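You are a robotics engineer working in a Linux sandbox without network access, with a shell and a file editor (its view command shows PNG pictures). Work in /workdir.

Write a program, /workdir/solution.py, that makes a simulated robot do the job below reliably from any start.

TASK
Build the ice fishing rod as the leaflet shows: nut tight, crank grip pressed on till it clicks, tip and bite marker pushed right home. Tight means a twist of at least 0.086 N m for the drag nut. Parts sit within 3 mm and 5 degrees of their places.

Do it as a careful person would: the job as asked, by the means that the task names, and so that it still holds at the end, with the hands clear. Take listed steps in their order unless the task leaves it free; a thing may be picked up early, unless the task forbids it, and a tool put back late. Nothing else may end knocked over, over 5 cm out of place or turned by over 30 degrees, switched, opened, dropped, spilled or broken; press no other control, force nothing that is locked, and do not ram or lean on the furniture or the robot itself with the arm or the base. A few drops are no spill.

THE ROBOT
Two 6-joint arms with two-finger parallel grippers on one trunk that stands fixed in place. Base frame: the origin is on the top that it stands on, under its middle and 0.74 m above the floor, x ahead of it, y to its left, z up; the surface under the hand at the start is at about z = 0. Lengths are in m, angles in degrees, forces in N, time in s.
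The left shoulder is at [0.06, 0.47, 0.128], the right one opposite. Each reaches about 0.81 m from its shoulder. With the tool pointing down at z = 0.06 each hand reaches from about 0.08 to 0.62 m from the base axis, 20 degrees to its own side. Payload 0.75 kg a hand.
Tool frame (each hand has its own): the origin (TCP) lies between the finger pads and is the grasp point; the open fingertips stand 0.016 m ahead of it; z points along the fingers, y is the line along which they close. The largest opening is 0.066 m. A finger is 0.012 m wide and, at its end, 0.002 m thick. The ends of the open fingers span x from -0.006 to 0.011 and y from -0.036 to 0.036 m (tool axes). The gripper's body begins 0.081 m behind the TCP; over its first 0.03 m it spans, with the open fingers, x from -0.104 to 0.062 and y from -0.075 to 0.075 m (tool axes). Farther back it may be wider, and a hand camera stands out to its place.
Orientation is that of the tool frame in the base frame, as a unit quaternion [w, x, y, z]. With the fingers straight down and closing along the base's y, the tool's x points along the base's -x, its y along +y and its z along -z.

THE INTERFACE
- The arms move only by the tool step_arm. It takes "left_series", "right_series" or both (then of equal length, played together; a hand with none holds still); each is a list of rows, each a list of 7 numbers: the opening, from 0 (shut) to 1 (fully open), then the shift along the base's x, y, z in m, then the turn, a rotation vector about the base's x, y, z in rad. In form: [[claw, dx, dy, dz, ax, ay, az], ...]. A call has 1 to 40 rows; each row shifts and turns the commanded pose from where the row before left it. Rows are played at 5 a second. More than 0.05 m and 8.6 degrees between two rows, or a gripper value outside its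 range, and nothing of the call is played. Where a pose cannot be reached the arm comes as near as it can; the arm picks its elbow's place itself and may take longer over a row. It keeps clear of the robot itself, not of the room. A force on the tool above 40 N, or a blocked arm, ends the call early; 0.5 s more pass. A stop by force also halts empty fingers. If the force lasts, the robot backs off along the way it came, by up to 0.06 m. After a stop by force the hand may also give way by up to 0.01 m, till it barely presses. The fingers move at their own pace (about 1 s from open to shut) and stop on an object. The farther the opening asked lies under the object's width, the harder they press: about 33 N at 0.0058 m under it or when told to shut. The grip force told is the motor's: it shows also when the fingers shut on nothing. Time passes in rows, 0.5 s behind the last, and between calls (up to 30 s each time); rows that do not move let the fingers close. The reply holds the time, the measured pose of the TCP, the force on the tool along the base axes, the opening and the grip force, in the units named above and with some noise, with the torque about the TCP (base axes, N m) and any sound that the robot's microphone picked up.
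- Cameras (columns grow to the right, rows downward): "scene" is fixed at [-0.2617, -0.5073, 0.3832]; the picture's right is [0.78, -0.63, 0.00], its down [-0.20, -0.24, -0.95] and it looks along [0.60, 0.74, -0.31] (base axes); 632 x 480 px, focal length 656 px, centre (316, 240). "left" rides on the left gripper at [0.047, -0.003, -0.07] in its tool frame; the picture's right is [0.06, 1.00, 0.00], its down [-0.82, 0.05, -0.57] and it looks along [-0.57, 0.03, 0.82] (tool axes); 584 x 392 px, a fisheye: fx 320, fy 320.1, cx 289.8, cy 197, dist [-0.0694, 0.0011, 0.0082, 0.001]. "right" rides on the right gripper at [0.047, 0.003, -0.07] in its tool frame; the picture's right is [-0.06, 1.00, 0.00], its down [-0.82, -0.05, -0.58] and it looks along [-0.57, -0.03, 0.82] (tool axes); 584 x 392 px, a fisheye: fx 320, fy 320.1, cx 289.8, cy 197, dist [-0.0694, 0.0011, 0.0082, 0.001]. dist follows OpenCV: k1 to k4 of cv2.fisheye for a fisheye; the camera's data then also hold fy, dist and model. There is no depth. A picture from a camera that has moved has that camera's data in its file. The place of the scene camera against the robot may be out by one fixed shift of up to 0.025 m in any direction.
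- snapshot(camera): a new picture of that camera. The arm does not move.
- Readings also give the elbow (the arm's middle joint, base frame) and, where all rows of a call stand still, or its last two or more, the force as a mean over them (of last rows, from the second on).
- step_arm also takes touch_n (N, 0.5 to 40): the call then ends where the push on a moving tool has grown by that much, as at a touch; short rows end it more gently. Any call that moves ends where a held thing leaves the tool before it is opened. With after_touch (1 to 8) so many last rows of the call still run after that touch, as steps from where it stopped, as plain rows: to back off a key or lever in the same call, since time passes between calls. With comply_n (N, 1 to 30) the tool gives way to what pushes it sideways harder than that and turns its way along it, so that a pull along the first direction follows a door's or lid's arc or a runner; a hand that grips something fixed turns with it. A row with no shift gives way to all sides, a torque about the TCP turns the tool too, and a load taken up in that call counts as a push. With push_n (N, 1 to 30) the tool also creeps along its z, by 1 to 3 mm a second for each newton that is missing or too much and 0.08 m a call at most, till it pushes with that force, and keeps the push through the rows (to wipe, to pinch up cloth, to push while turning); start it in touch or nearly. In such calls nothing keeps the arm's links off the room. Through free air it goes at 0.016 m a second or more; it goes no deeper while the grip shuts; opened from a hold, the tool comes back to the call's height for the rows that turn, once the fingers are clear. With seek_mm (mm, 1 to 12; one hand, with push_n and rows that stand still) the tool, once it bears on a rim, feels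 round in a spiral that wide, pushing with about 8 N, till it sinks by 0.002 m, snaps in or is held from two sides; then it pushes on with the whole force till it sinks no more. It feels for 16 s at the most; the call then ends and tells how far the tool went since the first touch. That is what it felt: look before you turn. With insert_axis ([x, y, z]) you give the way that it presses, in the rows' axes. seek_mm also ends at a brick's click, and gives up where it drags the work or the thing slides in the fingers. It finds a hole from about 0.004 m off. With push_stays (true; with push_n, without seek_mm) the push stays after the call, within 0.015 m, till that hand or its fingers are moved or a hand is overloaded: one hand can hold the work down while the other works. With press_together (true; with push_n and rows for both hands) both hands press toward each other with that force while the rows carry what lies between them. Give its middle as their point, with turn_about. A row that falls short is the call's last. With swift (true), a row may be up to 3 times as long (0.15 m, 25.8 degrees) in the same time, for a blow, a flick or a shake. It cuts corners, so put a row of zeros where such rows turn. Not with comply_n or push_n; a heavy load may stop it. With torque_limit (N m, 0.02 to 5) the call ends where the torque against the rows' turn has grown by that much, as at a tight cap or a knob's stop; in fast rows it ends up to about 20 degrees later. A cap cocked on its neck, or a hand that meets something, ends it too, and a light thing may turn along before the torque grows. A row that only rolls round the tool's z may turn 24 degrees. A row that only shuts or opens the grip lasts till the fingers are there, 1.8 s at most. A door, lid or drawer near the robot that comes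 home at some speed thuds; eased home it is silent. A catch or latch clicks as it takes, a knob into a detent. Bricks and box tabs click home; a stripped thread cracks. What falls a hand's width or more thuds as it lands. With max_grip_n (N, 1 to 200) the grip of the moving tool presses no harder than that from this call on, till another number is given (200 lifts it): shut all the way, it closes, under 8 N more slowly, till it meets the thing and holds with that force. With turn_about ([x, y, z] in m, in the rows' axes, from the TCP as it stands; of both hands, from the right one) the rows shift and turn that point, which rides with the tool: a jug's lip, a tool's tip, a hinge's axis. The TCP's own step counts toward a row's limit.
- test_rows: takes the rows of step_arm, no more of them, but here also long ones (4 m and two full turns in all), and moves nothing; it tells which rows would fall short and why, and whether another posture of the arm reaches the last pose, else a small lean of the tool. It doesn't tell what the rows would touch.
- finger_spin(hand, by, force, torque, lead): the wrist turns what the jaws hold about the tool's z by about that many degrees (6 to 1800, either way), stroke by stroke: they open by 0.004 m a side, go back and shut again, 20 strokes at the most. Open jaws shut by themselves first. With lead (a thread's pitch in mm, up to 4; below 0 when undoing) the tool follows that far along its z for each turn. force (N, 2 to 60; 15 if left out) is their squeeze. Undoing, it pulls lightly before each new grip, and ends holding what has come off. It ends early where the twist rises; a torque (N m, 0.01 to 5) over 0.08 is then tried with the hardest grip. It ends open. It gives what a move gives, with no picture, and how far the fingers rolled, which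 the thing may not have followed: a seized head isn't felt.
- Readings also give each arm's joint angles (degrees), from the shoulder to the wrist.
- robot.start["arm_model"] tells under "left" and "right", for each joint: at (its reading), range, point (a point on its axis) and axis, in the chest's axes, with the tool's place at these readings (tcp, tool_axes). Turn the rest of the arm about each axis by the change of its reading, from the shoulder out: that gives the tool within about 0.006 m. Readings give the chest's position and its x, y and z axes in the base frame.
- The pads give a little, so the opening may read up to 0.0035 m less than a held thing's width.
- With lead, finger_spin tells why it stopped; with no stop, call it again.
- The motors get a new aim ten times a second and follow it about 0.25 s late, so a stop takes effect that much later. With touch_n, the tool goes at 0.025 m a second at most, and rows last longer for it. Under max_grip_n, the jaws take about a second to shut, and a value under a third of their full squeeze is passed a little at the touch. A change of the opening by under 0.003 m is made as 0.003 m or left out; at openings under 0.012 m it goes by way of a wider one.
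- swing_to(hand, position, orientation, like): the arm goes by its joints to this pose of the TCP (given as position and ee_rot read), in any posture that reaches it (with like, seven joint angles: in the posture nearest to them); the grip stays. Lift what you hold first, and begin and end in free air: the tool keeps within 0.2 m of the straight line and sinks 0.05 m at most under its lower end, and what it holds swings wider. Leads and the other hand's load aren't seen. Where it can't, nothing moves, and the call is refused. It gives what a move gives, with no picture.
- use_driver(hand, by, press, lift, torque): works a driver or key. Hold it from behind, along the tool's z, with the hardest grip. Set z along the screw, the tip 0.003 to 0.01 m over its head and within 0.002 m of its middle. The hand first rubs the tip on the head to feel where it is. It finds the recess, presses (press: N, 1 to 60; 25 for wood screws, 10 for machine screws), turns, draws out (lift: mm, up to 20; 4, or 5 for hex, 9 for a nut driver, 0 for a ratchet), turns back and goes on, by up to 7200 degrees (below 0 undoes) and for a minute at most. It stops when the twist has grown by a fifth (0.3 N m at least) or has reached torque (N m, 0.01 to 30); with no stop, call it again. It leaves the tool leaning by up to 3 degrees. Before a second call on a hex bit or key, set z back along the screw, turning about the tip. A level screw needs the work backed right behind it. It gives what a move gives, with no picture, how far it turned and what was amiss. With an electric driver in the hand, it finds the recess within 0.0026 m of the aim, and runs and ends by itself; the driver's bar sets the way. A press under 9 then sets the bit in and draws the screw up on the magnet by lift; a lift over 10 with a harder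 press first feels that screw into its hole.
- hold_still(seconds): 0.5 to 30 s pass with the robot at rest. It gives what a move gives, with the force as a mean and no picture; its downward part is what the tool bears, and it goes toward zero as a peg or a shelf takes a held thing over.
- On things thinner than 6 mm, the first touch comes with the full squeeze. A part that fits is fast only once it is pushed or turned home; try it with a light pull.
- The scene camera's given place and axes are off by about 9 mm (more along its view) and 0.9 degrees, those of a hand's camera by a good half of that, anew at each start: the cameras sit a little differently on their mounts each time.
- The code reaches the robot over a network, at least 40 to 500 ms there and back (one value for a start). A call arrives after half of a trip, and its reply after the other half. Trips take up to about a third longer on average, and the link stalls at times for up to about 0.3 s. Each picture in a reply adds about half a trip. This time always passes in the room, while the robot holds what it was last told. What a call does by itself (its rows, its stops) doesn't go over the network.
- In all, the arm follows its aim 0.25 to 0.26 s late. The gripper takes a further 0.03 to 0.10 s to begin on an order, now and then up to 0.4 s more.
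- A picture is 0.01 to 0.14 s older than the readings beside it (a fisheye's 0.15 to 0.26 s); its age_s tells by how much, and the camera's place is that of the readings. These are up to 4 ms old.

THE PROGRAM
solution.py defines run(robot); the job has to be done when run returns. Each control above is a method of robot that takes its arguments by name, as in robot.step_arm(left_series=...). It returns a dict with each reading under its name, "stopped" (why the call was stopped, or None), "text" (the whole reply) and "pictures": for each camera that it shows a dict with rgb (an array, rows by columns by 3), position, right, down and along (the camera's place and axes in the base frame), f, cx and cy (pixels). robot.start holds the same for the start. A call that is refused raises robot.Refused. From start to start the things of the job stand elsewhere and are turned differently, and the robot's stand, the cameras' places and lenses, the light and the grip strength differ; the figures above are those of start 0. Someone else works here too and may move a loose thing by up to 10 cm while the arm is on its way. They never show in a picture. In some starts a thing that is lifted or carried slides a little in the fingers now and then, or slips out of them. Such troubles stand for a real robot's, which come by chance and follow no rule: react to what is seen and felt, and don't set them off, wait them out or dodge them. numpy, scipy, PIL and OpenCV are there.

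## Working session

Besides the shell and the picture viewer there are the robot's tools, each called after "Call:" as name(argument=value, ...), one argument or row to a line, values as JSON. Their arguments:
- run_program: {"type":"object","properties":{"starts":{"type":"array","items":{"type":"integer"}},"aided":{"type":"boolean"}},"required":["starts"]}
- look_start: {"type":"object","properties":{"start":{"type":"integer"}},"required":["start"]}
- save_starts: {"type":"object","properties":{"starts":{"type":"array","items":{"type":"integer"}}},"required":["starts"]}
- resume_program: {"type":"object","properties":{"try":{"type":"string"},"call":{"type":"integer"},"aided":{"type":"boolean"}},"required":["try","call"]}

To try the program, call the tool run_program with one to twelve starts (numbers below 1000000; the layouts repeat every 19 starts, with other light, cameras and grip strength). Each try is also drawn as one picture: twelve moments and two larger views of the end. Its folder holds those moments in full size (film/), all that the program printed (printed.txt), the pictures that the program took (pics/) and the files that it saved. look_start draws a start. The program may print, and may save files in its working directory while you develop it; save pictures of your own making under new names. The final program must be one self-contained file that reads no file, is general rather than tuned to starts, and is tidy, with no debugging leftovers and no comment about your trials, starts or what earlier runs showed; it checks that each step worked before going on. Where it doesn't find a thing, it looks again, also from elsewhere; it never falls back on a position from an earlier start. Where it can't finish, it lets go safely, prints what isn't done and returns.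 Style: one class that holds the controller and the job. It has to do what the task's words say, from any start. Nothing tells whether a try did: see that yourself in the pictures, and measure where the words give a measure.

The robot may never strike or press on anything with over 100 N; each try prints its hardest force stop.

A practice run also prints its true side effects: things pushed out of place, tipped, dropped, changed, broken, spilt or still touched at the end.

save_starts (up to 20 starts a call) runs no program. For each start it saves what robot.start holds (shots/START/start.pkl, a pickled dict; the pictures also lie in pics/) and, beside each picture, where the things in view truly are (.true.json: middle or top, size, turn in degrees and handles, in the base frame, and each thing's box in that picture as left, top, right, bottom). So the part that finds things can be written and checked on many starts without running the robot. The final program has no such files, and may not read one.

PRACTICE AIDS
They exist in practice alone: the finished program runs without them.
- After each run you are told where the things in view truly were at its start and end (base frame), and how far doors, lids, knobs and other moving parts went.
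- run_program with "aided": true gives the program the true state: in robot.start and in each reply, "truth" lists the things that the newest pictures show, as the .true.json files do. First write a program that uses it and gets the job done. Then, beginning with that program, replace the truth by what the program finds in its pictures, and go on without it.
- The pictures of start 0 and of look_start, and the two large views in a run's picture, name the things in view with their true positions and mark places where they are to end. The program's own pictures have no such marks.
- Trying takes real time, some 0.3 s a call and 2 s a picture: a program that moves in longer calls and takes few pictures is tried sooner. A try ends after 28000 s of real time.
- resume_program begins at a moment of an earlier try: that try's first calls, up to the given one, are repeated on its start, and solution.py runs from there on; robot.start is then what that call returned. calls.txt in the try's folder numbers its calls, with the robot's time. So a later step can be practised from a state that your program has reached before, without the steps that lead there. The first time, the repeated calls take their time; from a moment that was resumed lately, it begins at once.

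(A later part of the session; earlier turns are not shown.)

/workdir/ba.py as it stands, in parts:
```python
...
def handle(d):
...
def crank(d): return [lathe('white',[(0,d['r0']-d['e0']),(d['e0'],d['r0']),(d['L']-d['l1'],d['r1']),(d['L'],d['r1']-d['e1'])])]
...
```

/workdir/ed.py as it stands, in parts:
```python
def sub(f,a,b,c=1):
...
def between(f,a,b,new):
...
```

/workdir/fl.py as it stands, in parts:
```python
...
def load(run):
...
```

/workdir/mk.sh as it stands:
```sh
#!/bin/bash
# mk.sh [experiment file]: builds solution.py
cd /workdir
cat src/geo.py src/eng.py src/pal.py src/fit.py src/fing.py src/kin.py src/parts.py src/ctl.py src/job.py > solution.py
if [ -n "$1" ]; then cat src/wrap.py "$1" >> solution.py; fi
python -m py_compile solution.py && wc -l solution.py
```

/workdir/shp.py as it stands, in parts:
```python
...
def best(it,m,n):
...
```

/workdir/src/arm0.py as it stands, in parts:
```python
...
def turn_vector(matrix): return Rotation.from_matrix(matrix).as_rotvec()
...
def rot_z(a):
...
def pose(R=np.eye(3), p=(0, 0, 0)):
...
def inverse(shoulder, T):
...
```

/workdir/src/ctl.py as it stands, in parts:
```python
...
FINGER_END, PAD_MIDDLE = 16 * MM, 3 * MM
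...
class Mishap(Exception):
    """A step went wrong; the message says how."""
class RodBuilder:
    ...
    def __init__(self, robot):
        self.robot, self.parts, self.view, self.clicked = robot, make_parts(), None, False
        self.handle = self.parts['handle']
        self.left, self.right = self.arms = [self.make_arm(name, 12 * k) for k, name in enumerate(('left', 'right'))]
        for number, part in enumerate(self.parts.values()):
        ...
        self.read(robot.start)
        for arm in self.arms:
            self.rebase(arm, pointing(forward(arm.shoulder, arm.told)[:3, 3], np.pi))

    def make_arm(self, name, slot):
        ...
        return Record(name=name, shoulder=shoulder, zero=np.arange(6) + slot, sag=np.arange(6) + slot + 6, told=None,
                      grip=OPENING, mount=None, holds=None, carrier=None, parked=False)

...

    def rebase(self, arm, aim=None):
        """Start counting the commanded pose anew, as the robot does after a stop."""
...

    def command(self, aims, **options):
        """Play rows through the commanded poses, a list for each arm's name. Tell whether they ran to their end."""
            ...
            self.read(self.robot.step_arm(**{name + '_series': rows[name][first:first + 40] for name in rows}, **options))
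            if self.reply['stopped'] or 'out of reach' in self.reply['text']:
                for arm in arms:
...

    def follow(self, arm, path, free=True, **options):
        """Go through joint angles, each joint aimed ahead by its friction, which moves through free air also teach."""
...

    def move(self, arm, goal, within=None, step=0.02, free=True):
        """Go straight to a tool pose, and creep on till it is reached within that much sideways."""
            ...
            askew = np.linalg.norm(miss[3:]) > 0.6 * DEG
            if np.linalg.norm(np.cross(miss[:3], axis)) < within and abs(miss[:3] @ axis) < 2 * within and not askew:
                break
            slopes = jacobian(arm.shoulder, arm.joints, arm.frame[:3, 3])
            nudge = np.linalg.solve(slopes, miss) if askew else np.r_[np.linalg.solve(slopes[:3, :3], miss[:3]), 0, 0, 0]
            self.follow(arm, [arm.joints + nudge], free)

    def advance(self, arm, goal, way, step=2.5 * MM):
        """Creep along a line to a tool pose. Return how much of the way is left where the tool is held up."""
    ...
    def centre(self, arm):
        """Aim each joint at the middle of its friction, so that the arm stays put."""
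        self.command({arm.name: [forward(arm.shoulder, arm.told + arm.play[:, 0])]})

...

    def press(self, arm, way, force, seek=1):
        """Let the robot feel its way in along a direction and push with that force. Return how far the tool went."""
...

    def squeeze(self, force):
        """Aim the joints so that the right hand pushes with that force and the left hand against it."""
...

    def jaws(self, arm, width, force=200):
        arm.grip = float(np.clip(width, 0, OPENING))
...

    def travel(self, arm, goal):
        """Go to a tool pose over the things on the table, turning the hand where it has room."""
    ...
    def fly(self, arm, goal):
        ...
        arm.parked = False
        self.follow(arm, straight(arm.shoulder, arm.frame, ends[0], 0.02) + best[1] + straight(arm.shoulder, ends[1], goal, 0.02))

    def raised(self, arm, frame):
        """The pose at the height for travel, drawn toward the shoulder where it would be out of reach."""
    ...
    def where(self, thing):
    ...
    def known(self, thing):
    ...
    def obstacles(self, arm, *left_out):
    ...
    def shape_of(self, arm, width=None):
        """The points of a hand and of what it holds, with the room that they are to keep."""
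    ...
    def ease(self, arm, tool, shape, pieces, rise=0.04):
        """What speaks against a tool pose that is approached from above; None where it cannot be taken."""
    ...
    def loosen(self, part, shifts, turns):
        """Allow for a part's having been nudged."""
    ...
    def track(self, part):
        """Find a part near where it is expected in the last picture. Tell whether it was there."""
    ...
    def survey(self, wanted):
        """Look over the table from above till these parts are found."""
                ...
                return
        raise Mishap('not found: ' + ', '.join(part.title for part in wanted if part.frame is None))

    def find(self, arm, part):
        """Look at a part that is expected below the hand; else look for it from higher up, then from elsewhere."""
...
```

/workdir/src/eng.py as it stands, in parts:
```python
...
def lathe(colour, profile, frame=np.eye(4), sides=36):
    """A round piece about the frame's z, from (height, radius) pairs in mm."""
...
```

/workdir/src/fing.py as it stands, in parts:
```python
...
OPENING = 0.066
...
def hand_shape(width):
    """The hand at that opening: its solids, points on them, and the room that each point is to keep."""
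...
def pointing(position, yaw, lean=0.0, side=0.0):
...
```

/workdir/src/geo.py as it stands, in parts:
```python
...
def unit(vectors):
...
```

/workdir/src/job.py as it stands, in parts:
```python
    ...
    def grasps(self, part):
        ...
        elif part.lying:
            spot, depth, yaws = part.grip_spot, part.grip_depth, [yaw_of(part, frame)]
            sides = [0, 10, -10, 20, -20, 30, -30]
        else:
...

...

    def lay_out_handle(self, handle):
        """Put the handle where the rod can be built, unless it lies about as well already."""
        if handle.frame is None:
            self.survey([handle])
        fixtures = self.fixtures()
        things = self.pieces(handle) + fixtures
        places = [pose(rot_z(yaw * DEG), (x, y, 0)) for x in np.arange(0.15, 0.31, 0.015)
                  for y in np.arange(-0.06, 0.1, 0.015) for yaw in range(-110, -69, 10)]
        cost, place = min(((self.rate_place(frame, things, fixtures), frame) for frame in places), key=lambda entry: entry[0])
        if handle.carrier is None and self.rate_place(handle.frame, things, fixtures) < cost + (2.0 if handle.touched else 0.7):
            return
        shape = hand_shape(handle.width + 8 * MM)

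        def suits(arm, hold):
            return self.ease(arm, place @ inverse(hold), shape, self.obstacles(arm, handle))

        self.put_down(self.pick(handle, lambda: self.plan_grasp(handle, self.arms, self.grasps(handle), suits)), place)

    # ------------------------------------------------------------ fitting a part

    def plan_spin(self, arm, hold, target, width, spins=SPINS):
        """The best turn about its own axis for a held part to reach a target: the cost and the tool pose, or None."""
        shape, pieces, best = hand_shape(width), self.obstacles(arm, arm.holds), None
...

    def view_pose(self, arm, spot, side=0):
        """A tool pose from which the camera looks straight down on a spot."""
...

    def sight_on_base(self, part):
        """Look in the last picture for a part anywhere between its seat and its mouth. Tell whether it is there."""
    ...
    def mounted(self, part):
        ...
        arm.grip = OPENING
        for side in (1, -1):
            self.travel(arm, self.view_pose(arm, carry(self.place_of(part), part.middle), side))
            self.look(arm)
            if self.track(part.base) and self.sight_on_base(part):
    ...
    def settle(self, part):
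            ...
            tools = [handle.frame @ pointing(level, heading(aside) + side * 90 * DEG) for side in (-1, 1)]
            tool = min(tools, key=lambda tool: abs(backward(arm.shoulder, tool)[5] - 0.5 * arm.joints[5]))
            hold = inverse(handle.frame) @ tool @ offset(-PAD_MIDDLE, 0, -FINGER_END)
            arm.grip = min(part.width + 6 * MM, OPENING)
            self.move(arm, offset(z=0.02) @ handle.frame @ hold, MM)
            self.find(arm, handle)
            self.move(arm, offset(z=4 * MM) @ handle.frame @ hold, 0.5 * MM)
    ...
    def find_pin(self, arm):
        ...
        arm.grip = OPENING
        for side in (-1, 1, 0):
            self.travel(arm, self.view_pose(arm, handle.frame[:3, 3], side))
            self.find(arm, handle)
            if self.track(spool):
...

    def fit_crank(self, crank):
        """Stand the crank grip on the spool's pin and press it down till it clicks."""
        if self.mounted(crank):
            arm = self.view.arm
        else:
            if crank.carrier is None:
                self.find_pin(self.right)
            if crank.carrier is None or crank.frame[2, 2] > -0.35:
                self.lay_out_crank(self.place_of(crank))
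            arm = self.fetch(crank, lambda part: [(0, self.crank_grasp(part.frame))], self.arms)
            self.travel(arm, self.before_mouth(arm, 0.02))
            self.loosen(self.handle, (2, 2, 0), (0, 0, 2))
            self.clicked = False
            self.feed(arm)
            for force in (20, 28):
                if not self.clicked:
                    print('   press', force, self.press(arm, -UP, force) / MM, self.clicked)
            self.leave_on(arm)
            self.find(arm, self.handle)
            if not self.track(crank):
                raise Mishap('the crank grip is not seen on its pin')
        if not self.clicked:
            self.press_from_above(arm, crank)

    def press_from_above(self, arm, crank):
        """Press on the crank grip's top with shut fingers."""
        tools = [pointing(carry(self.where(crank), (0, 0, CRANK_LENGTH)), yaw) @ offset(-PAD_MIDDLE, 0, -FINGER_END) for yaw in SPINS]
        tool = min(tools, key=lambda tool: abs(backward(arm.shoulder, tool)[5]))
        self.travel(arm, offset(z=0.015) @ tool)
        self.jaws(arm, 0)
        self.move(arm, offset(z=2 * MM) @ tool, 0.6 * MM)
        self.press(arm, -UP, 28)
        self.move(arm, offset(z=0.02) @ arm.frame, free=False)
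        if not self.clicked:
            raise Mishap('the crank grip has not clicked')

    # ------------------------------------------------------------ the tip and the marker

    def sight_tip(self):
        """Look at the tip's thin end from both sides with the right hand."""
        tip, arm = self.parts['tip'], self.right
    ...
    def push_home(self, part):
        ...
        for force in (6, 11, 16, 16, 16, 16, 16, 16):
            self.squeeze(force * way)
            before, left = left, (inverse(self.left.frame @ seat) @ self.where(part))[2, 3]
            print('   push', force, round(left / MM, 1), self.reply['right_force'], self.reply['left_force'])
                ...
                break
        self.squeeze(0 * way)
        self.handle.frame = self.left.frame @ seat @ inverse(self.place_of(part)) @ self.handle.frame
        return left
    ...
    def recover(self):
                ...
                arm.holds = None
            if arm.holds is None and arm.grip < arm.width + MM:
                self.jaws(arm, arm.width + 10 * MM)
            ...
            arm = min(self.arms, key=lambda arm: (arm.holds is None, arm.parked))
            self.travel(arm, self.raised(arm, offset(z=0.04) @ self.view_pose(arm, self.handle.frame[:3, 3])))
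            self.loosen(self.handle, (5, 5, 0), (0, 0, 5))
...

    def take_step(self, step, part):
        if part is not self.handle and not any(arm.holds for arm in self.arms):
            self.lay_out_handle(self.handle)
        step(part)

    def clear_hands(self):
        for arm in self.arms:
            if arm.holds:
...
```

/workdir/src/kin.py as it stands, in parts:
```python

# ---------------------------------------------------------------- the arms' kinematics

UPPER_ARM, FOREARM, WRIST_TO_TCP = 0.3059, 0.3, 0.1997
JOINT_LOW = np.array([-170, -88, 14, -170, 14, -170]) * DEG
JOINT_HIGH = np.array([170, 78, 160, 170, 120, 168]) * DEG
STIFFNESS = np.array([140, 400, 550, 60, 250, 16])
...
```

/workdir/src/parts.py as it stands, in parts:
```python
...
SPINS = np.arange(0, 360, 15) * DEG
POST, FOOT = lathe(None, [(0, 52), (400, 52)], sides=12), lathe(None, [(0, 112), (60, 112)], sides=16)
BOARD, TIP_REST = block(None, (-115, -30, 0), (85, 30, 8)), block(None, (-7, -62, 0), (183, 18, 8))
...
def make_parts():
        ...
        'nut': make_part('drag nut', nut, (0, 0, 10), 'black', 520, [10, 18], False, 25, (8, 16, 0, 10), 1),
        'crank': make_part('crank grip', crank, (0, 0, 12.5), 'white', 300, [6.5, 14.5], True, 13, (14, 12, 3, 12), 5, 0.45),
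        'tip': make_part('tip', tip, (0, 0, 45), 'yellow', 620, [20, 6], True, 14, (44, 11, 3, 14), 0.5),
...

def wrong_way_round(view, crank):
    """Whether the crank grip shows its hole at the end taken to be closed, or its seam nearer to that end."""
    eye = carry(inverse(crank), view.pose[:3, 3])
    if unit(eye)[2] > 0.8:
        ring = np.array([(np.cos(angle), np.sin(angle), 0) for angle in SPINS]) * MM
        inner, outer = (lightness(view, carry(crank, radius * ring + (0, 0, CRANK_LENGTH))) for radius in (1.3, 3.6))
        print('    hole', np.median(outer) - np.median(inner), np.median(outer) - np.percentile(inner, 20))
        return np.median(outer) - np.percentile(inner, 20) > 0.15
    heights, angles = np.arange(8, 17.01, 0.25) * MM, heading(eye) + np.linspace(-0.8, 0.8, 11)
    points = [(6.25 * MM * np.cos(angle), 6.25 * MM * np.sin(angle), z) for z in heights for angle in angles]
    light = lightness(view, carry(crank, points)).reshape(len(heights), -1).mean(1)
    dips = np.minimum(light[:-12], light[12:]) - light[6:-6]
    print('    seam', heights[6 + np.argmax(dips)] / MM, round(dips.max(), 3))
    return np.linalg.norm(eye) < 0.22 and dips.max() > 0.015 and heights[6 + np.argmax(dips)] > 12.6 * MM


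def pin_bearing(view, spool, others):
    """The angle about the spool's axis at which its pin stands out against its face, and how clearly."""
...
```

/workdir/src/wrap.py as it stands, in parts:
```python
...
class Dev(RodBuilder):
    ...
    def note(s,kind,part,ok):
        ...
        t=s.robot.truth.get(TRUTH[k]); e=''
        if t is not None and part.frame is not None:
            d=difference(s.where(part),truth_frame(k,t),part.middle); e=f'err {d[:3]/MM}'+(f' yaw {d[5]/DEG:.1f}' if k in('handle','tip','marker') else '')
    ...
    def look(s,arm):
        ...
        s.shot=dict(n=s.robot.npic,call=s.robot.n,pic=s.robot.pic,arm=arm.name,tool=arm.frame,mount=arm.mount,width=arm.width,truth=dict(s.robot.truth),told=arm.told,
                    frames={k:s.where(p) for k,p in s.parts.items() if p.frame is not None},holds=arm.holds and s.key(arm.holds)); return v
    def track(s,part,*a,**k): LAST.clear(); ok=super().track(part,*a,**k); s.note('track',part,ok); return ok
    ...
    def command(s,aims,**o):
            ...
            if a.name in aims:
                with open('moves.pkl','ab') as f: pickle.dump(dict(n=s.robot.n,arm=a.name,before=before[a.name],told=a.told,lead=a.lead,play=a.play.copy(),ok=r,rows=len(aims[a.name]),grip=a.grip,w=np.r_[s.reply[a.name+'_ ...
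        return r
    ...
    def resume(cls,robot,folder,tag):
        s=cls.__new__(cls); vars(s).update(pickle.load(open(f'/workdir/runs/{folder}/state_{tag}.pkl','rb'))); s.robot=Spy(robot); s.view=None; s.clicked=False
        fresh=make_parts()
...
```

View /tmp/a.png

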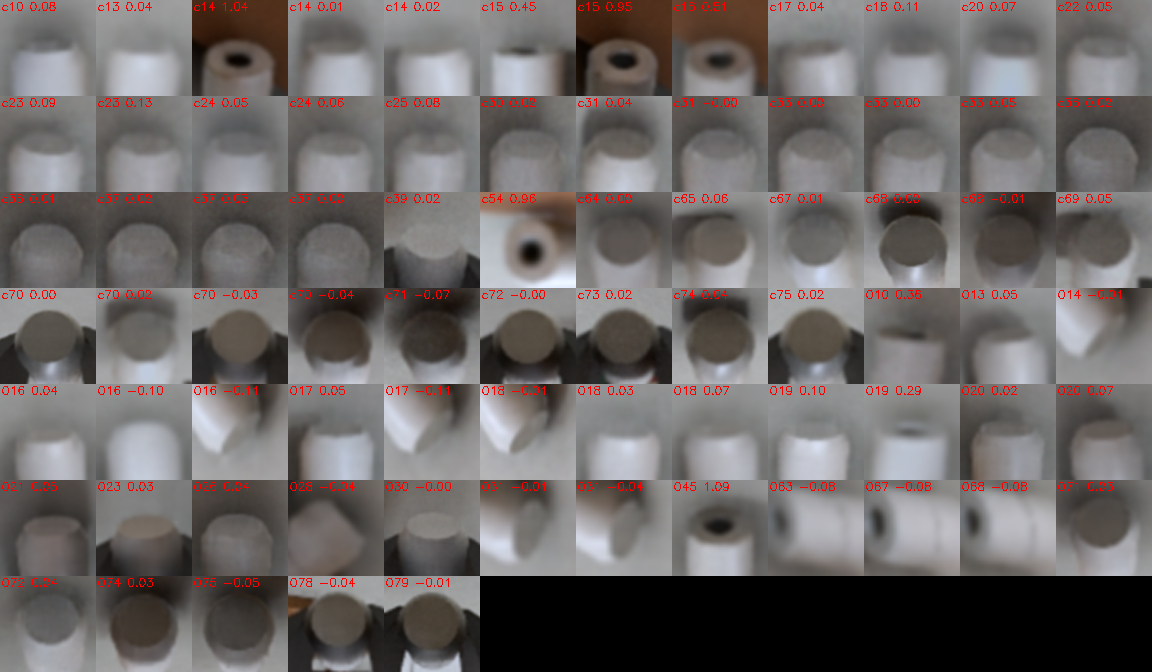

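```bash
cd /workdir; cp -r src src_ctx6; cat > /tmp/e.py <<'E'
import sys; sys.path.insert(0,'/workdir')
from ed import *
P,C,J,K='src/parts.py','src/ctl.py','src/job.py','src/kin.py'
between(P,'def wrong_way_round','def pin_bearing','''def wrong_way_round(view, crank):
    """Whether the crank grip shows its hole at the end taken to be closed, or none at the end taken to be open."""
    eye = carry(inverse(crank), view.pose[:3, 3])
    end = UP * CRANK_LENGTH * (eye[2] > 0)
    sight = unit(eye - end)
    across = unit(np.cross(sight, UP))
    spots = np.array([end + MM * (a * across + b * np.cross(across, sight)) for a in (-0.6, 0, 0.6) for b in np.arange(-1.5, 1.6, 0.25)])
    left, middle, right = (np.mean([lightness(view, carry(crank, spots + k * MM * across)) for k in shifts], 0)
                           for shifts in ((-3.8, -3.2), (-0.8, 0, 0.8), (3.2, 3.8)))
    dark, distance = (np.minimum(left, right) - middle).max(), np.linalg.norm(eye - end)
    return sight[2] > 0.15 and distance < 0.22 and dark > 0.22 or sight[2] < -0.3 and distance < 0.15 and dark < 0.15


''')
sub(P,"lathe(None, [(0, 52), (400, 52)], sides=12)","lathe(None, [(0, 60), (400, 60)], sides=12)")
sub(K,'''[-170, -88, 14, -170, 14, -170]''','''[-170, -88, 14, -170, 14, -167]''')
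sub(K,'''[170, 78, 160, 170, 120, 168]''','''[170, 78, 160, 170, 120, 166]''')
sub(C,'''        for arm in self.arms:
            self.rebase(arm, pointing(forward(arm.shoulder, arm.told)[:3, 3], np.pi))
''','''        for arm in self.arms:
            self.rebase(arm)
''')
sub(C,"grip=OPENING, mount=None,","drag=np.zeros(6), grip=OPENING, mount=None,")
sub(C,"""        self.handle = self.parts['handle']
""","""        self.handle, self.place_limit = self.parts['handle'], -np.inf
""")
between(C,'    def rebase','    def command','''    def rebase(self, arm):
        """Count the commanded pose from the measured one, as the robot does after a stop."""
        arm.aim, arm.lead = forward(arm.shoulder, arm.told), np.zeros(6)
        arm.lead_doubt = np.tile(np.diag([0.4 * DEG, 0.1 * DEG]) ** 2, (6, 1, 1))

''')
sub(C,"if self.reply['stopped'] or 'out of reach' in self.reply['text']:","if self.reply['stopped']:")
between(C,'    def follow','    def move','''    def follow(self, arm, path, free=True):
        """Go through joint angles, each joint aimed ahead by its friction."""
        aims, start, last, lead, way = [], arm.told, arm.told, arm.lead, np.zeros(6)
        for joints in np.array(path) - (arm.joints - arm.told):
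            moving = np.abs(joints - last) > np.where(np.sign(joints - last) == np.sign(lead), 0.02 * DEG, LEAST_RETURN)
            way, last = np.where(moving, np.sign(joints - last), way), np.where(moving, joints, last)
            lead = np.where(way != 0, way * (friction(joints) + arm.drag), lead)
            aims.append(forward(arm.shoulder, joints + lead))
        if not self.command({arm.name: aims}):
            raise Mishap(self.reply['stopped'].split(';')[0])
        if 'out of reach' not in self.reply['text']:
            self.mend_aim(arm, way * (free and not self.bears(arm)), np.abs(arm.told - start))
        elif np.abs(arm.told - last).max() > 5 * DEG:
            raise Mishap(f'the {arm.name} hand cannot reach where it is to go')

    def mend_aim(self, arm, way, travel):
        """Learn from the joints that moved freely how their friction and the commanded pose have drifted."""
        arm.lead_doubt += np.diag([0.012 * travel[:3].max() + 0.03 * DEG, 0.002 * travel[:3].max()]) ** 2
        excess = arm.lead - way * (friction(arm.told) + arm.drag)
        for joint in np.flatnonzero(way):
            slope, doubt = np.array([1, way[joint]]), arm.lead_doubt[joint]
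            gain = doubt @ slope / (slope @ doubt @ slope + (0.07 * DEG + 0.005 * travel[joint]) ** 2)
            arm.lead[joint] -= gain[0] * excess[joint]
            arm.drag[joint] += gain[1] * excess[joint]
            arm.lead_doubt[joint] = doubt - np.outer(gain, slope @ doubt)
        arm.aim = forward(arm.shoulder, arm.told + arm.lead)

    def bears(self, arm):
        """Whether the hand presses down on something."""
        return self.reply[arm.name + '_force'][2] > 13

''')
sub(C,'''            if np.linalg.norm(np.cross(miss[:3], axis)) < within and abs(miss[:3] @ axis) < 2 * within and not askew:
                break
''','''            if np.linalg.norm(np.cross(miss[:3], axis)) < within and abs(miss[:3] @ axis) < 2 * within and not askew:
                break
            if self.bears(arm):
                goal = offset(z=0.5 * MM - miss[2]) @ goal
                miss[2] = 0.5 * MM
''')
sub(C,'''        self.command({arm.name: [forward(arm.shoulder, arm.told + arm.play[:, 0])]})''','''        self.command({arm.name: [forward(arm.shoulder, arm.told)]})''')
between(C,'    def press(','    def jaws','''    def push(self, *pushes):
        """Aim the joints of each (arm, force) so that its hand pushes with that force."""
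        aims = {}
        for arm, force in pushes:
            torques = force @ jacobian(arm.shoulder, arm.joints, arm.frame[:3, 3])[:3]
            aims[arm.name] = [forward(arm.shoulder, arm.told + torques / STIFFNESS)]
        self.command(aims)

''')
sub(C,'''        self.follow(arm, straight(arm.shoulder, arm.frame, ends[0], 0.02) + best[1] + straight(arm.shoulder, ends[1], goal, 0.02))
''','''        self.follow(arm, straight(arm.shoulder, arm.frame, ends[0], 0.02) + best[1])
        if not np.allclose(goal, ends[1]):
            self.move(arm, goal)
''')
sub(C,'''        raise Mishap('not found: ' ''','''        for part in wanted:
            part.missed = []
        raise Mishap('not found: ' ''')
# job
sub(J,'''            spot, depth, yaws = part.grip_spot, part.grip_depth, [yaw_of(part, frame)]
''','''            spot, depth = part.grip_spot, part.grip_depth
            yaws = yaw_of(part, frame) + np.array([0, np.pi] if part is self.parts['crank'] else [0])
''')
between(J,'    def lay_out_handle','    # ----------------------------------------------------------','''    def lay_out_handle(self, handle):
        """Put the handle where the rod can be built, unless it lies about as well already."""
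        if handle.frame is None:
            self.survey([handle])
        fixtures = self.fixtures()
        things = self.pieces(handle) + fixtures
        present = np.inf if handle.carrier else self.rate_place(handle.frame, things, fixtures)
        if present < self.place_limit:
            return
        places = [pose(rot_z(yaw * DEG), (x, y, 0)) for x in np.arange(0.18, 0.31, 0.015)
                  for y in np.arange(-0.06, 0.1, 0.015) for yaw in range(-110, -69, 10)]
        cost, place = min(((self.rate_place(frame, things, fixtures), frame) for frame in places), key=lambda entry: entry[0])
        shape = hand_shape(handle.width + 8 * MM)

        def suits(arm, hold):
            return self.ease(arm, place @ inverse(hold), shape, self.obstacles(arm, handle))

        if present > cost + 0.7:
            self.put_down(self.pick(handle, lambda: self.plan_grasp(handle, self.arms, self.grasps(handle), suits)), place)
        self.place_limit = cost + 3

''')
between(J,'    def view_pose','    def sight_on_base','''    def easiest(self, arm, tools, width, *left_out):
        """Those of the tool poses that the arm can take with its fingers that far apart, the easiest first."""
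        shape, pieces = self.shape_of(arm, width), self.obstacles(arm, *left_out)
        rated = [(strain + 0.1 * np.linalg.norm(turn_vector(tool[:3, :3] @ arm.frame[:3, :3].T)), tool)
                 for tool in tools for strain in [self.ease(arm, tool, shape, pieces)] if strain is not None]
        if not rated:
            raise Mishap(f'the {arm.name} hand has no room where it is to go')
        return [tool for _, tool in sorted(rated, key=lambda entry: entry[0])]

    def view_poses(self, arm, spot, height=0.075):
        """Tool poses from which the camera looks straight down on a spot, from different sides."""
        tools, chosen = [pointing((0, 0, height), yaw, -25 * DEG) for yaw in SPINS], []
        for tool in self.easiest(arm, [offset(*(spot - (tool @ arm.mount)[:3, 3])[:2]) @ tool for tool in tools], OPENING):
            if all(tool[:3, 1] @ other[:3, 1] < 0.3 for other in chosen):
                chosen.append(tool)
        return chosen

''')
sub(J,'''        for side in (1, -1):
            self.travel(arm, self.view_pose(arm, carry(self.place_of(part), part.middle), side))
''','''        for tool in self.view_poses(arm, carry(self.place_of(part), part.middle))[:2]:
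            self.travel(arm, tool)
''')
sub(J,'''            tool = min(tools, key=lambda tool: abs(backward(arm.shoulder, tool)[5] - 0.5 * arm.joints[5]))
            hold = inverse(handle.frame) @ tool @ offset(-PAD_MIDDLE, 0, -FINGER_END)
            arm.grip = min(part.width + 6 * MM, OPENING)
''','''            arm.grip = min(part.width + 6 * MM, OPENING)
            hold = inverse(handle.frame) @ self.easiest(arm, [tool @ offset(-PAD_MIDDLE, 0, -FINGER_END) for tool in tools], arm.grip, handle)[0]
''')
sub(J,'''        for side in (-1, 1, 0):
            self.travel(arm, self.view_pose(arm, handle.frame[:3, 3], side))
''','''        for tool in self.view_poses(arm, handle.frame[:3, 3]):
            self.travel(arm, tool)
''')
between(J,'    def fit_crank','    # ------------------------------------------------------------ the tip and','''    def fit_crank(self, crank):
        """Stand the crank grip on the spool's pin and press it down till it clicks."""
        if not self.mounted(crank):
            if crank.carrier is None:
                self.find_pin(self.right)
            if crank.carrier is None or crank.frame[2, 2] > -0.35:
                self.lay_out_crank(self.place_of(crank))
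            arm = self.fetch(crank, lambda part: [(0, self.crank_grasp(part.frame))], self.arms)
            self.travel(arm, self.before_mouth(arm, 0.02))
            self.loosen(self.handle, (2, 2, 0), (0, 0, 2))
            self.clicked = False
            self.feed(arm, 1.5 * MM)
            self.leave_on(arm)
            self.find(arm, self.handle)
            if not self.track(crank):
                raise Mishap('the crank grip is not seen on its pin')
        if not self.clicked:
            self.press_down(self.view.arm, crank)

    def press_down(self, arm, crank):
        """Press on the crank grip's top with shut fingers, harder and harder, till it clicks."""
        top = carry(self.where(crank), (0, 0, CRANK_LENGTH))
        tools = [pointing(top, yaw) @ offset(-PAD_MIDDLE, 0, -FINGER_END) for yaw in SPINS]
        hold = inverse(self.where(crank)) @ self.easiest(arm, tools, 20 * MM, crank)[0]
        arm.grip = 20 * MM
        self.travel(arm, offset(z=0.015) @ self.where(crank) @ hold)
        self.find(arm, self.handle)
        if not self.track(crank):
            raise Mishap('the crank grip is not seen on its pin')
        self.jaws(arm, 0)
        self.move(arm, offset(z=2.5 * MM) @ self.where(crank) @ hold, 0.6 * MM)
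        self.advance(arm, offset(z=-2 * MM) @ self.where(crank) @ hold, -UP, 1.5 * MM)
        for force in (12, 18, 24, 29, 34, 34):
            if not self.clicked:
                self.push((arm, -force * UP))
                print('   press', force, self.reply[arm.name + '_force'], (inverse(self.where(crank) @ hold) @ arm.frame)[:3, 3] / MM, self.clicked)
        self.centre(arm)
        self.move(arm, offset(z=0.02) @ arm.frame, free=False)
        if not self.clicked:
            raise Mishap('the crank grip has not clicked')

''')
sub(J,"            self.squeeze(force * way)\n","            self.push((self.right, force * way), (self.left, -force * way))\n")
sub(J,"        self.squeeze(0 * way)\n","        self.push((self.right, 0 * way), (self.left, 0 * way))\n")
sub(J,"if arm.holds is None and arm.grip < arm.width + MM:","if arm.holds is None and not arm.grip:")
sub(J,"self.travel(arm, self.raised(arm, offset(z=0.04) @ self.view_pose(arm, self.handle.frame[:3, 3])))","self.travel(arm, self.view_poses(arm, self.handle.frame[:3, 3], 0.115)[0])")
between(J,'    def take_step','    def clear_hands','''    def take_step(self, step, part):
        """Take one step, with the handle in a good place and nothing else in the hands."""
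        if not any(arm.holds is part for arm in self.arms):
            self.lay_out_handle(self.handle)
        step(part)

''')
W='src/wrap.py'
sub(W,"play=a.play.copy()","play=np.c_[0*a.drag,a.drag]")
sub(W,"for k,p in s.parts.items() if p.frame is not None},","for k,p in s.parts.items() if s.known(p)},")
sub(W,"if t is not None and part.frame is not None:","if t is not None and s.known(part):")
sub(P,"13, (14, 12, 3, 12), 5, 0.45)","13, (14, 12.8, 3, 12), 5, 0.45)")
E
python /tmp/e.py && ./mk.sh exp/all.py; grep -n "play\|view_pose(\|squeeze\|\.press(" src/ctl.py src/job.py; rm -rf runs/00[2-9]* runs/01[0-7]*
```

```text
1834 solution.py
```

Call:
run_program(
  starts=[0,1,3,4,7,8],
  aided=true,
)

```text
start 0: the program ran to its end; ended at 869 s after 721 calls; force stops 0; side effects: none; picture: runs/030_start0/film.png
truly, at the start (base frame, m): rod handle middle [0.166, 0.079, 0.02], turned -108.0 degrees; cork washer middle [0.365, 0.205, 0.02], turned -79.0 degrees; red line spool middle [0.203, -0.164, 0.012], turned 157.0 degrees; brass washer middle [0.375, 0.151, 0.019], turned -79.0 degrees; yellow rod tip middle [0.371, -0.058, 0.02], turned -123.0 degrees; bite marker middle [0.339, -0.025, 0.02], turned -123.0 degrees; drag nut middle [0.229, 0.296, 0.007], turned -95.0 degrees; crank grip middle [0.335, 0.43, 0.006], turned 140.0 degrees; tip rest middle [0.36, -0.033, 0.011], turned -123.0 degrees; parts board middle [0.362, 0.219, 0.012], turned -79.0 degrees; leaflet middle [0.567, 0.046, 0.133], turned -88.0 degrees
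truly, at the end (base frame, m): rod handle middle [0.175, 0.051, 0.02], turned -90.0 degrees; red line spool middle [0.175, 0.018, 0.023], turned -99.0 degrees; brass washer middle [0.177, 0.017, 0.026], turned 173.0 degrees; yellow rod tip middle [0.176, -0.136, 0.013], turned -90.0 degrees; bite marker middle [0.177, -0.247, 0.011], turned -89.0 degrees; drag nut middle [0.176, 0.018, 0.034], turned -161.0 degrees; crank grip middle [0.172, -0.005, 0.038], turned -103.0 degrees; parts board middle [0.361, 0.22, 0.012], turned -79.0 degrees; woolly hat middle [0.571, 0.598, 0.093], turned -75.0 degrees; ice fishing lure middle [0.58, -0.45, 0.006], turned -88.0 degrees; ice fishing lure middle [0.62, -0.37, 0.006], turned -101.0 degrees
trouble: the right hand cannot reach where it is to go
trouble: the right hand cannot reach where it is to go
The rod is built.

start 1: the program ran to its end; ended at 1237 s after 757 calls; force stops 0; side effects: none; picture: runs/030_start1/film.png
truly, at the start (base frame, m): rod handle middle [0.242, 0.128, 0.02], turned -72.0 degrees; cork washer middle [0.39, 0.199, 0.02], turned -85.0 degrees; red line spool middle [0.203, -0.101, 0.012], turned -161.0 degrees; brass washer middle [0.395, 0.144, 0.019], turned -85.0 degrees; yellow rod tip middle [0.364, -0.133, 0.02], turned -90.0 degrees; bite marker middle [0.32, -0.122, 0.02], turned -90.0 degrees; drag nut middle [0.285, 0.288, 0.007], turned 32.0 degrees; crank grip middle [0.165, 0.341, 0.006], turned 77.0 degrees; tip rest middle [0.342, -0.118, 0.011], turned -90.0 degrees; leaflet middle [0.549, 0.165, 0.133], turned -88.0 degrees; woolly hat middle [0.571, 0.548, 0.093], turned -75.0 degrees; parts board middle [0.389, 0.214, 0.012], turned -85.0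 degrees
truly, at the end (base frame, m): rod handle middle [0.257, 0.053, 0.02], turned -91.0 degrees; red line spool middle [0.256, 0.02, 0.023], turned 119.0 degrees; brass washer middle [0.255, 0.021, 0.026], turned -169.0 degrees; yellow rod tip middle [0.364, -0.133, 0.02], turned -90.0 degrees; bite marker middle [0.32, -0.122, 0.02], turned -90.0 degrees; drag nut middle [0.256, 0.02, 0.034], turned -168.0 degrees; crank grip middle [0.245, 0.04, 0.039], turned 169.0 degrees; parts board middle [0.389, 0.217, 0.012], turned -85.0 degrees; woolly hat middle [0.571, 0.548, 0.093], turned -75.0 degrees; tip rest middle [0.342, -0.118, 0.011], turned -90.0 degrees; ice fishing lure middle [0.58, -0.5, 0.006], turned -88.0 degrees; leaflet middle [0.549, 0.165, 0.133], turned -88.0 degrees; ice fishing lure middle [0.62, -0.42, 0.006], turned -101.0 degrees
trouble: the crank grip has not clicked
trouble: the crank grip has not clicked
trouble: the crank grip has not clicked
trouble: the crank grip has not clicked
trouble: the crank grip has not clicked
trouble: the crank grip has not clicked
Not done: crank grip, tip, bite marker

start 3: the program ran to its end; ended at 1047 s after 739 calls; force stops 0; side effects: none; picture: runs/030_start3/film.png
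truly, at the start (base frame, m): rod handle middle [0.177, 0.062, 0.02], turned -116.0 degrees; cork washer middle [0.32, 0.135, 0.02], turned -90.0 degrees; red line spool middle [0.125, -0.239, 0.012], turned -177.0 degrees; brass washer middle [0.32, 0.08, 0.019], turned -90.0 degrees; yellow rod tip middle [0.281, -0.23, 0.02], turned -126.0 degrees; bite marker middle [0.252, -0.195, 0.02], turned -126.0 degrees; drag nut middle [0.394, 0.202, 0.007], turned -44.0 degrees; crank grip middle [0.282, 0.222, 0.01], turned -165.0 degrees; parts board middle [0.32, 0.15, 0.012], turned -90.0 degrees; tip rest middle [0.272, -0.204, 0.011], turned -126.0 degrees; leaflet middle [0.518, -0.079, 0.133], turned -87.0 degrees; woolly hat middle [0.521, 0.448, 0.093], turned -75.0 degrees
truly, at the end (base frame, m): rod handle middle [0.195, 0.028, 0.02], turned -104.0 degrees; red line spool middle [0.188, -0.004, 0.023], turned -20.0 degrees; brass washer middle [0.188, -0.004, 0.026], turned 56.0 degrees; yellow rod tip middle [0.281, -0.23, 0.02], turned -126.0 degrees; bite marker middle [0.252, -0.195, 0.02], turned -126.0 degrees; drag nut middle [0.187, -0.004, 0.034], turned 52.0 degrees; crank grip middle [0.209, -0.012, 0.039], turned -38.0 degrees; tip rest middle [0.272, -0.204, 0.011], turned -126.0 degrees; woolly hat middle [0.521, 0.448, 0.093], turned -75.0 degrees; parts board middle [0.32, 0.15, 0.012], turned -90.0 degrees; ice fishing lure middle [0.57, -0.52, 0.006], turned -101.0 degrees
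trouble: the crank grip has not clicked
trouble: the crank grip has not clicked
trouble: the crank grip has not clicked
trouble: the crank grip has not clicked
trouble: the crank grip has not clicked
trouble: the crank grip has not clicked
Not done: crank grip, tip, bite marker

start 4: the program ran to its end; ended at 1155 s after 712 calls; force stops 0; side effects: none; picture: runs/030_start4/film.png
truly, at the start (base frame, m): rod handle middle [0.259, 0.259, 0.02], turned -114.0 degrees; cork washer middle [0.417, 0.225, 0.02], turned -91.0 degrees; red line spool middle [0.21, -0.09, 0.012], turned -46.0 degrees; brass washer middle [0.416, 0.17, 0.019], turned -91.0 degrees; yellow rod tip middle [0.399, -0.035, 0.02], turned -107.0 degrees; bite marker middle [0.36, -0.012, 0.02], turned -107.0 degrees; drag nut middle [0.519, 0.247, 0.007], turned 121.0 degrees; crank grip middle [0.397, 0.408, 0.006], turned -156.0 degrees; tip rest middle [0.383, -0.014, 0.011], turned -107.0 degrees; parts board middle [0.418, 0.24, 0.012], turned -91.0 degrees; leaflet middle [0.602, -0.039, 0.133], turned -99.0 degrees
truly, at the end (base frame, m): rod handle middle [0.166, 0.08, 0.02], turned -89.0 degrees; red line spool middle [0.167, 0.047, 0.023], turned 155.0 degrees; brass washer middle [0.165, 0.046, 0.026], turned 174.0 degrees; yellow rod tip middle [0.399, -0.035, 0.02], turned -107.0 degrees; bite marker middle [0.36, -0.012, 0.02], turned -107.0 degrees; drag nut middle [0.167, 0.047, 0.034], turned 62.0 degrees; crank grip middle [0.146, 0.056, 0.039], turned 108.0 degrees; parts board middle [0.417, 0.241, 0.012], turned -92.0 degrees
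trouble: the crank grip has not clicked
trouble: the crank grip has not clicked
trouble: the crank grip has not clicked
trouble: the crank grip has not clicked
trouble: the crank grip has not clicked
trouble: the crank grip has not clicked
Not done: crank grip, tip, bite marker

start 7: the program ran to its end; ended at 844 s after 608 calls; force stops 0; side effects: none; picture: runs/030_start7/film.png
truly, at the start (base frame, m): rod handle middle [0.189, 0.001, 0.02], turned 46.0 degrees; cork washer middle [0.41, 0.152, 0.02], turned -93.0 degrees; red line spool middle [0.065, -0.174, 0.012], turned -95.0 degrees; brass washer middle [0.407, 0.097, 0.019], turned -93.0 degrees; yellow rod tip middle [0.392, -0.156, 0.02], turned -99.0 degrees; bite marker middle [0.35, -0.138, 0.02], turned -99.0 degrees; drag nut middle [0.336, 0.096, 0.007], turned -139.0 degrees; crank grip middle [0.511, 0.162, 0.006], turned -152.0 degrees; parts board middle [0.411, 0.167, 0.012], turned -93.0 degrees; leaflet middle [0.583, -0.168, 0.133], turned -85.0 degrees; tip rest middle [0.372, -0.137, 0.011], turned -99.0 degrees; ice fishing lure middle [0.67, -0.52, 0.006], turned -101.0 degrees
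truly, at the end (base frame, m): rod handle middle [0.219, 0.032, 0.02], turned -91.0 degrees; red line spool middle [0.218, -0.001, 0.023], turned -14.0 degrees; brass washer middle [0.218, 0.001, 0.026], turned -18.0 degrees; yellow rod tip middle [0.215, -0.154, 0.013], turned -91.0 degrees; bite marker middle [0.212, -0.265, 0.011], turned -91.0 degrees; drag nut middle [0.218, -0.001, 0.034], turned 74.0 degrees; crank grip middle [0.239, -0.007, 0.038], turned -49.0 degrees; parts board middle [0.411, 0.167, 0.012], turned -93.0 degrees; tip rest middle [0.372, -0.137, 0.011], turned -99.0 degrees; woolly hat middle [0.62, 0.448, 0.093], turned -75.0 degrees; leaflet middle [0.583, -0.168, 0.133], turned -85.0 degrees
The rod is built.

start 8: the program ran to its end; ended at 1545 s after 964 calls; force stops 0; side effects: none; picture: runs/030_start8/film.png
truly, at the start (base frame, m): rod handle middle [0.203, 0.219, 0.02], turned 6.0 degrees; cork washer middle [0.441, 0.273, 0.02], turned -67.0 degrees; red line spool middle [0.257, -0.094, 0.012], turned 74.0 degrees; brass washer middle [0.463, 0.222, 0.019], turned -67.0 degrees; yellow rod tip middle [0.442, 0.037, 0.02], turned -78.0 degrees; bite marker middle [0.396, 0.038, 0.02], turned -78.0 degrees; drag nut middle [0.262, 0.337, 0.007], turned 32.0 degrees; crank grip middle [0.339, 0.462, 0.006], turned 160.0 degrees; tip rest middle [0.417, 0.047, 0.011], turned -78.0 degrees; parts board middle [0.435, 0.286, 0.012], turned -67.0 degrees; leaflet middle [0.632, 0.199, 0.133], turned -89.0 degrees; woolly hat middle [0.621, 0.648, 0.093], turned -75.0 degrees
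truly, at the end (base frame, m): rod handle middle [0.182, 0.022, 0.02], turned -93.0 degrees; red line spool middle [0.18, -0.01, 0.023], turned 164.0 degrees; brass washer middle [0.18, -0.011, 0.026], turned -80.0 degrees; yellow rod tip middle [0.172, -0.164, 0.013], turned -93.0 degrees; bite marker middle [0.166, -0.274, 0.011], turned -93.0 degrees; drag nut middle [0.181, -0.011, 0.034], turned -35.0 degrees; crank grip middle [0.159, -0.004, 0.038], turned -46.0 degrees; parts board middle [0.435, 0.286, 0.012], turned -67.0 degrees; ice fishing lure middle [0.63, -0.4, 0.006], turned -88.0 degrees
trouble: the crank grip cannot be laid out as it is held
trouble: the crank grip has not clicked
trouble: the crank grip has not clicked
trouble: the handle is not where it was
trouble: the tip is not home
trouble: the tip is not home
trouble: the tip is not home
trouble: the tip is not home
The rod is built.
```

```bash
cd /workdir; for s in 0 1 3 4 7 8; do echo == $s; grep -E "feed crank|press " runs/030_start$s/log.txt | head -14| cut -c1-120; done
```

```text
== 0
   feed crank grip left -0.1 at [ 0.5 -0.8  1.4] [1.9, 0.5, 4.5]
   press 12 [0.8, 2.9, 1.3] [ 2.   1.6 -1.8] False
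   press 18 [-0.5, 3.0, 3.4] [4.1 1.1 0.2] False
   press 24 [1.6, 6.0, 11.0] [5.2 1.1 1.2] False
   press 29 [5.4, 14.4, 14.7] [5.8 1.  2.2] True
== 1
   feed crank grip left 0.5 at [-0.3 -0.2  2. ] [-3.4, 3.1, 7.7]
   press 12 [0.4, -3.4, 4.4] [ 0.9 -1.   0.2] False
   press 18 [0.9, -3.7, 7.7] [ 0.7 -1.1  0.3] False
   press 24 [3.4, -10.8, 13.9] [ 0.9 -1.2  0.5] False
   press 29 [2.1, -5.0, 14.9] [ 1.2 -1.7  0.9] False
   press 34 [4.9, -13.6, 20.3] [ 1.3 -2.8  1. ] False
   press 34 [5.8, -12.0, 20.0] [ 1.6 -3.7  1.6] False
   press 12 [0.9, -2.7, 4.0] [-1.2  0.5  2.5] False
   press 18 [1.4, -2.5, 6.4] [-0.9  0.6  2.6] False
   press 24 [-0.2, 1.1, 7.2] [-0.7  0.5  2.6] False
   press 29 [1.6, -3.3, 10.4] [-0.4  0.5  2.9] False
   press 34 [2.3, -5.0, 13.6] [-0.2  0.8  2.9] False
   press 34 [4.5, -12.2, 18.1] [0.  0.7 3. ] False
   press 12 [1.9, -8.1, 6.3] [-0.4  0.6  1.2] False
== 3
   feed crank grip left 9.3 at [ 1.2  1.3 10.8] [4.6, 4.3, 8.4]
   feed crank grip left 0.3 at [-1.2 -1.8  1.8] [-6.6, -13.2, 5.7]
   press 12 [0.8, 1.2, 6.8] [ 0.3  0.5 -0.3] False
   press 18 [-0.2, 2.1, 9.9] [ 1.3  0.2 -0.1] False
   press 24 [4.7, 14.0, 15.9] [1.9 0.3 0.1] False
   press 29 [3.0, 7.9, 15.7] [2.1 0.1 0.2] False
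   press 34 [4.7, 12.3, 20.1] [2.3 0.1 0.2] False
   press 34 [2.3, 4.0, 17.6] [ 2.3 -0.1  0.2] False
   press 12 [-1.2, 7.5, 4.3] [-0.1  0.3  0.5] False
   press 18 [2.9, -9.7, 12.1] [0.  0.1 0.5] False
   press 24 [1.5, -4.5, 13.4] [ 0.1 -0.   0.6] False
   press 29 [2.7, -7.8, 16.9] [0.1 0.1 0.7] False
   press 34 [4.2, -14.5, 23.1] [0.2 0.3 0.8] False
   press 34 [4.2, -14.5, 23.7] [0.4 0.5 0.8] False
== 4
   feed crank grip left 0.4 at [-0.2  0.4  1.9] [2.1, 7.9, 2.4]
   press 12 [0.0, 1.3, 2.1] [-0.6 -0.2 -0.9] False
   press 18 [0.0, 1.0, 6.2] [-0.3 -0.5 -0. ] False
   press 24 [-0.3, 3.0, 12.1] [-0.4 -0.9  0.1] False
   press 29 [0.4, -0.6, 13.8] [-0.5 -1.1  0.2] False
   press 34 [1.3, -4.7, 18.2] [-0.7 -1.6  0.5] False
   press 34 [1.8, -4.8, 19.5] [-0.7 -1.9  0.5] False
   press 12 [-2.6, 6.4, 2.7] [-0.5  0.3  0.7] False
   press 18 [-0.2, -2.4, 6.0] [-0.3  0.1  1. ] False
   press 24 [-2.0, 1.8, 10.7] [-0.2 -0.   1. ] False
   press 29 [2.1, -9.0, 17.6] [-0.3 -0.   1.2] False
   press 34 [2.9, -9.7, 20.5] [-0.2  0.2  1.3] False
   press 34 [1.0, -4.8, 19.2] [-0.1  0.2  1.3] False
   press 12 [0.1, -0.2, 6.4] [-0.5  0.2  1.1] False
== 7
   feed crank grip left 0.6 at [-0.8 -1.6  2.1] [-7.2, -11.8, 1.6]
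   press 12 [4.9, 12.6, 10.6] [-0.3 -0.4  0. ] False
   press 18 [3.3, 5.0, 8.7] [-0.  -0.5  0. ] False
   press 24 [2.6, 9.6, 13.7] [ 0.2 -0.3  0.1] False
   press 29 [3.4, 6.0, 14.1] [ 0.8 -1.7  1.1] True
== 8
   feed crank grip left 0.1 at [0.2 0.5 1.6] [-0.7, 10.2, 4.8]
   press 12 [3.0, -13.3, 10.1] [-0.  -1.7  0.4] False
   press 18 [0.6, -2.5, 8.5] [ 0.2 -1.9  0.5] False
   press 24 [-1.2, -5.6, 12.5] [ 0.8 -2.8  0.7] False
   press 29 [1.1, -4.9, 15.0] [ 1.2 -3.7  1. ] False
   press 34 [2.3, -9.2, 19.0] [ 1.6 -4.2  1.2] False
   press 34 [2.2, -11.8, 18.7] [ 1.7 -4.2  1.2] False
   press 12 [2.8, -4.8, 5.9] [ 0.8 -2.1  0.7] False
   press 18 [2.8, -12.7, 12.2] [ 0.7 -2.2  0.7] False
   press 24 [4.4, -14.6, 16.2] [ 1.  -3.3  1.4] False
   press 29 [3.0, -10.4, 17.5] [ 0.9 -3.8  1.4] False
   press 34 [3.9, -12.8, 19.8] [ 1.  -3.8  1.5] False
   press 34 [3.6, -11.8, 20.3] [ 1.  -3.9  1.4] False
   press 12 [0.1, -1.1, 7.3] [-1.1 -0.   0.3] False
```

```bash
cd /workdir; grep -n -B3 -m1 "press 12" runs/030_start1/log.txt | cut -c1-120; cat > /tmp/k.py <<'E'
import sys; sys.path.insert(0,'/workdir')
from fl import *
for s in (1,3,4,8):
    M=[m for m in load(f'030_start{s}') if m['grip']==0 and not m['holds'] and m['w'][2]>0 and m['n']>400]
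    L=np.array([m['lead'] for m in M]); T=np.array([m['tau'] for m in M]); k=L[:,1]>1.2*DEG
    print(s,len(M),[np.polyfit(L[k,j],-T[k,j],1) for j in (1,2)])
    if s==1:
        for m in M[:24]: print(m['n'],m['p']/MM,'dq',(m['told']-m['before'])[[1,2,4]]/DEG,'lead',m['lead'][[1,2,4]]/DEG,'tau',-m['tau'][[1,2,4]],m['w'][:3])
E
python /tmp/k.py
```

```text
180-  [553] p69 track handle ok 0.92/0.50 s1 err [-1.4 -0.8  0. ] yaw -0.4
181-  [553] p69 track crank ok 0.83/1.00 s0 err [-2.  -0.6  0.2] on handle [22.4 -0.2 15.8] axis [-0.1  0.2 57.3]
182-  [554] jaws left 0 -> 0.0 force 18.1
183:   press 12 [0.4, -3.4, 4.4] [ 0.9 -1.   0.2] False
1 78 [array([352.73,  -5.28]), array([321.49,   1.88])]
409 [258.2  19.1  50.9] dq [ 0.03 -0.03  0.  ] lead [-0.03  0.03  0.24] tau [3.51 5.68 3.06] [ 7.  15.4  4.8]
423 [259.1  19.7  47.5] dq [ 1.66 -2.86  3.09] lead [-1.75  2.98 -3.2 ] tau [2.95 5.39 3.26] [ 7.2 15.9  3.3]
435 [258.2  18.5  51.5] dq [-0.05  0.09 -0.04] lead [ 0.02 -0.02 -0.16] tau [1.25 2.35 1.27] [4.1 6.8 1.8]
436 [258.8  18.8  53.6] dq [ 1.86 -3.72  4.14] lead [0. 0. 0.] tau [0.41 0.13 0.04] [ 1.4 -1.5  0.5]
440 [256.9  19.8  53.9] dq [ 0.03 -0.05  0.04] lead [-0.09  0.22 -0.19] tau [-0.19 -0.18 -0.27] [-0.6  0.6  0.2]
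446 [256.4  20.2  53.5] dq [ 0.08 -0.11  0.07] lead [-0.11  0.18 -0.08] tau [2.24 3.92 2.31] [ 3.8 12.1  2.8]
449 [256.2  20.3  53.3] dq [-0.04  0.11 -0.15] lead [-0.04  0.02  0.12] tau [2.58 4.14 2.34] [ 3.7 12.3  3.4]
486 [158.9 330.6  16. ] dq [0.04 0.17 0.28] lead [ 0.81  0.29 -0.66] tau [ 2.36  2.94 -0.62] [-4.7 -4.8 15.6]
514 [166.4  81.2  19.2] dq [ 0.12 -0.18  0.05] lead [ 1.03 -0.6   0.06] tau [ 1.39 -1.62 -1.12] [-1.   8.1  5.9]
555 [246.4  33.9  68.7] dq [ 1.06  2.   -3.  ] lead [ 0.8   0.89 -0.44] tau [ 1.57  0.81 -0.17] [0.6 0.6 3.6]
561 [241.3  35.2  68.5] dq [0.2  0.55 0.22] lead [ 1.17  0.38 -0.15] tau [2.73 3.21 1.06] [ 2.2 -5.7  5.4]
563 [243.5  32.7  73.1] dq [ 0.05 -0.14  0.09] lead [ 1.43 -0.4   0.08] tau [ 0.89 -0.75 -1.2 ] [-0.3  4.6  3.1]
564 [241.5  34.4  68.8] dq [ 0.06  0.76 -0.49] lead [ 1.29  0.21 -0.08] tau [2.36 2.32 0.46] [ 1.1 -3.7  5.2]
565 [242.2  33.8  68.6] dq [ 0.09 -0.11 -0.1 ] lead [ 1.42  0.47 -0.62] tau [ 2.53  0.67 -0.93] [-1.   2.4  6.6]
566 [242.3  33.8  68.6] dq [ 0.01 -0.01  0.  ] lead [ 1.43  0.7  -0.71] tau [ 2.04 -1.19 -2.03] [-3.9  7.7  6.1]
567 [242.3  33.8  68.6] dq [-0.04  0.06 -0.08] lead [0.85 0.29 0.08] tau [1.94 1.91 0.33] [ 0.4 -3.4  4.4]
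568 [242.2  33.6  68.6] dq [-0.03  0.06 -0.12] lead [1.25 0.47 0.12] tau [3.64 3.11 0.56] [ 0.9 -3.7  7.7]
569 [242.   33.8  68.3] dq [-0.03  0.11 -0.08] lead [1.64 0.6  0.08] tau [6.74 6.88 1.8 ] [  3.4 -10.8  13.9]
570 [241.5  33.9  67.9] dq [-0.06  0.19 -0.18] lead [2.02 0.66 0.18] tau [7.27 5.8  1.05] [ 2.1 -5.  14.9]
571 [240.4  33.8  67.8] dq [0.01 0.   0.09] lead [ 2.28  1.   -0.09] tau [9.99 9.7  2.5 ] [  4.9 -13.6  20.3]
572 [239.5  33.8  67.2] dq [-0.02  0.16 -0.14] lead [2.31 0.84 0.13] tau [9.73 9.23 2.22] [  5.8 -12.   20. ]
573 [240.   33.3  68.4] dq [-0.12 -0.04 -0.09] lead [0.12 0.04 0.09] tau [2.19 2.75 0.74] [ 2.3 -5.6  4.9]
591 [243.7  32.9  88.4] dq [ 0.07 -0.08  0.05] lead [-1.21  0.48 -0.17] tau [0.51 4.84 3.22] [  6.7 -16.5   0.3]
592 [244.1  35.2  70.1] dq [ 0.3   3.21 -4.24] lead [ 1.24 -0.16  0.43] tau [2.55 2.43 0.43] [ 0.5 -3.9  5.7]
3 81 [array([345.71,  -4.53]), array([431.96,   2.28])]
4 82 [array([358.35,  -4.72]), array([387.78,   1.16])]
8 42 [array([376.37,  -5.74]), array([425.32,   2.12])]
```

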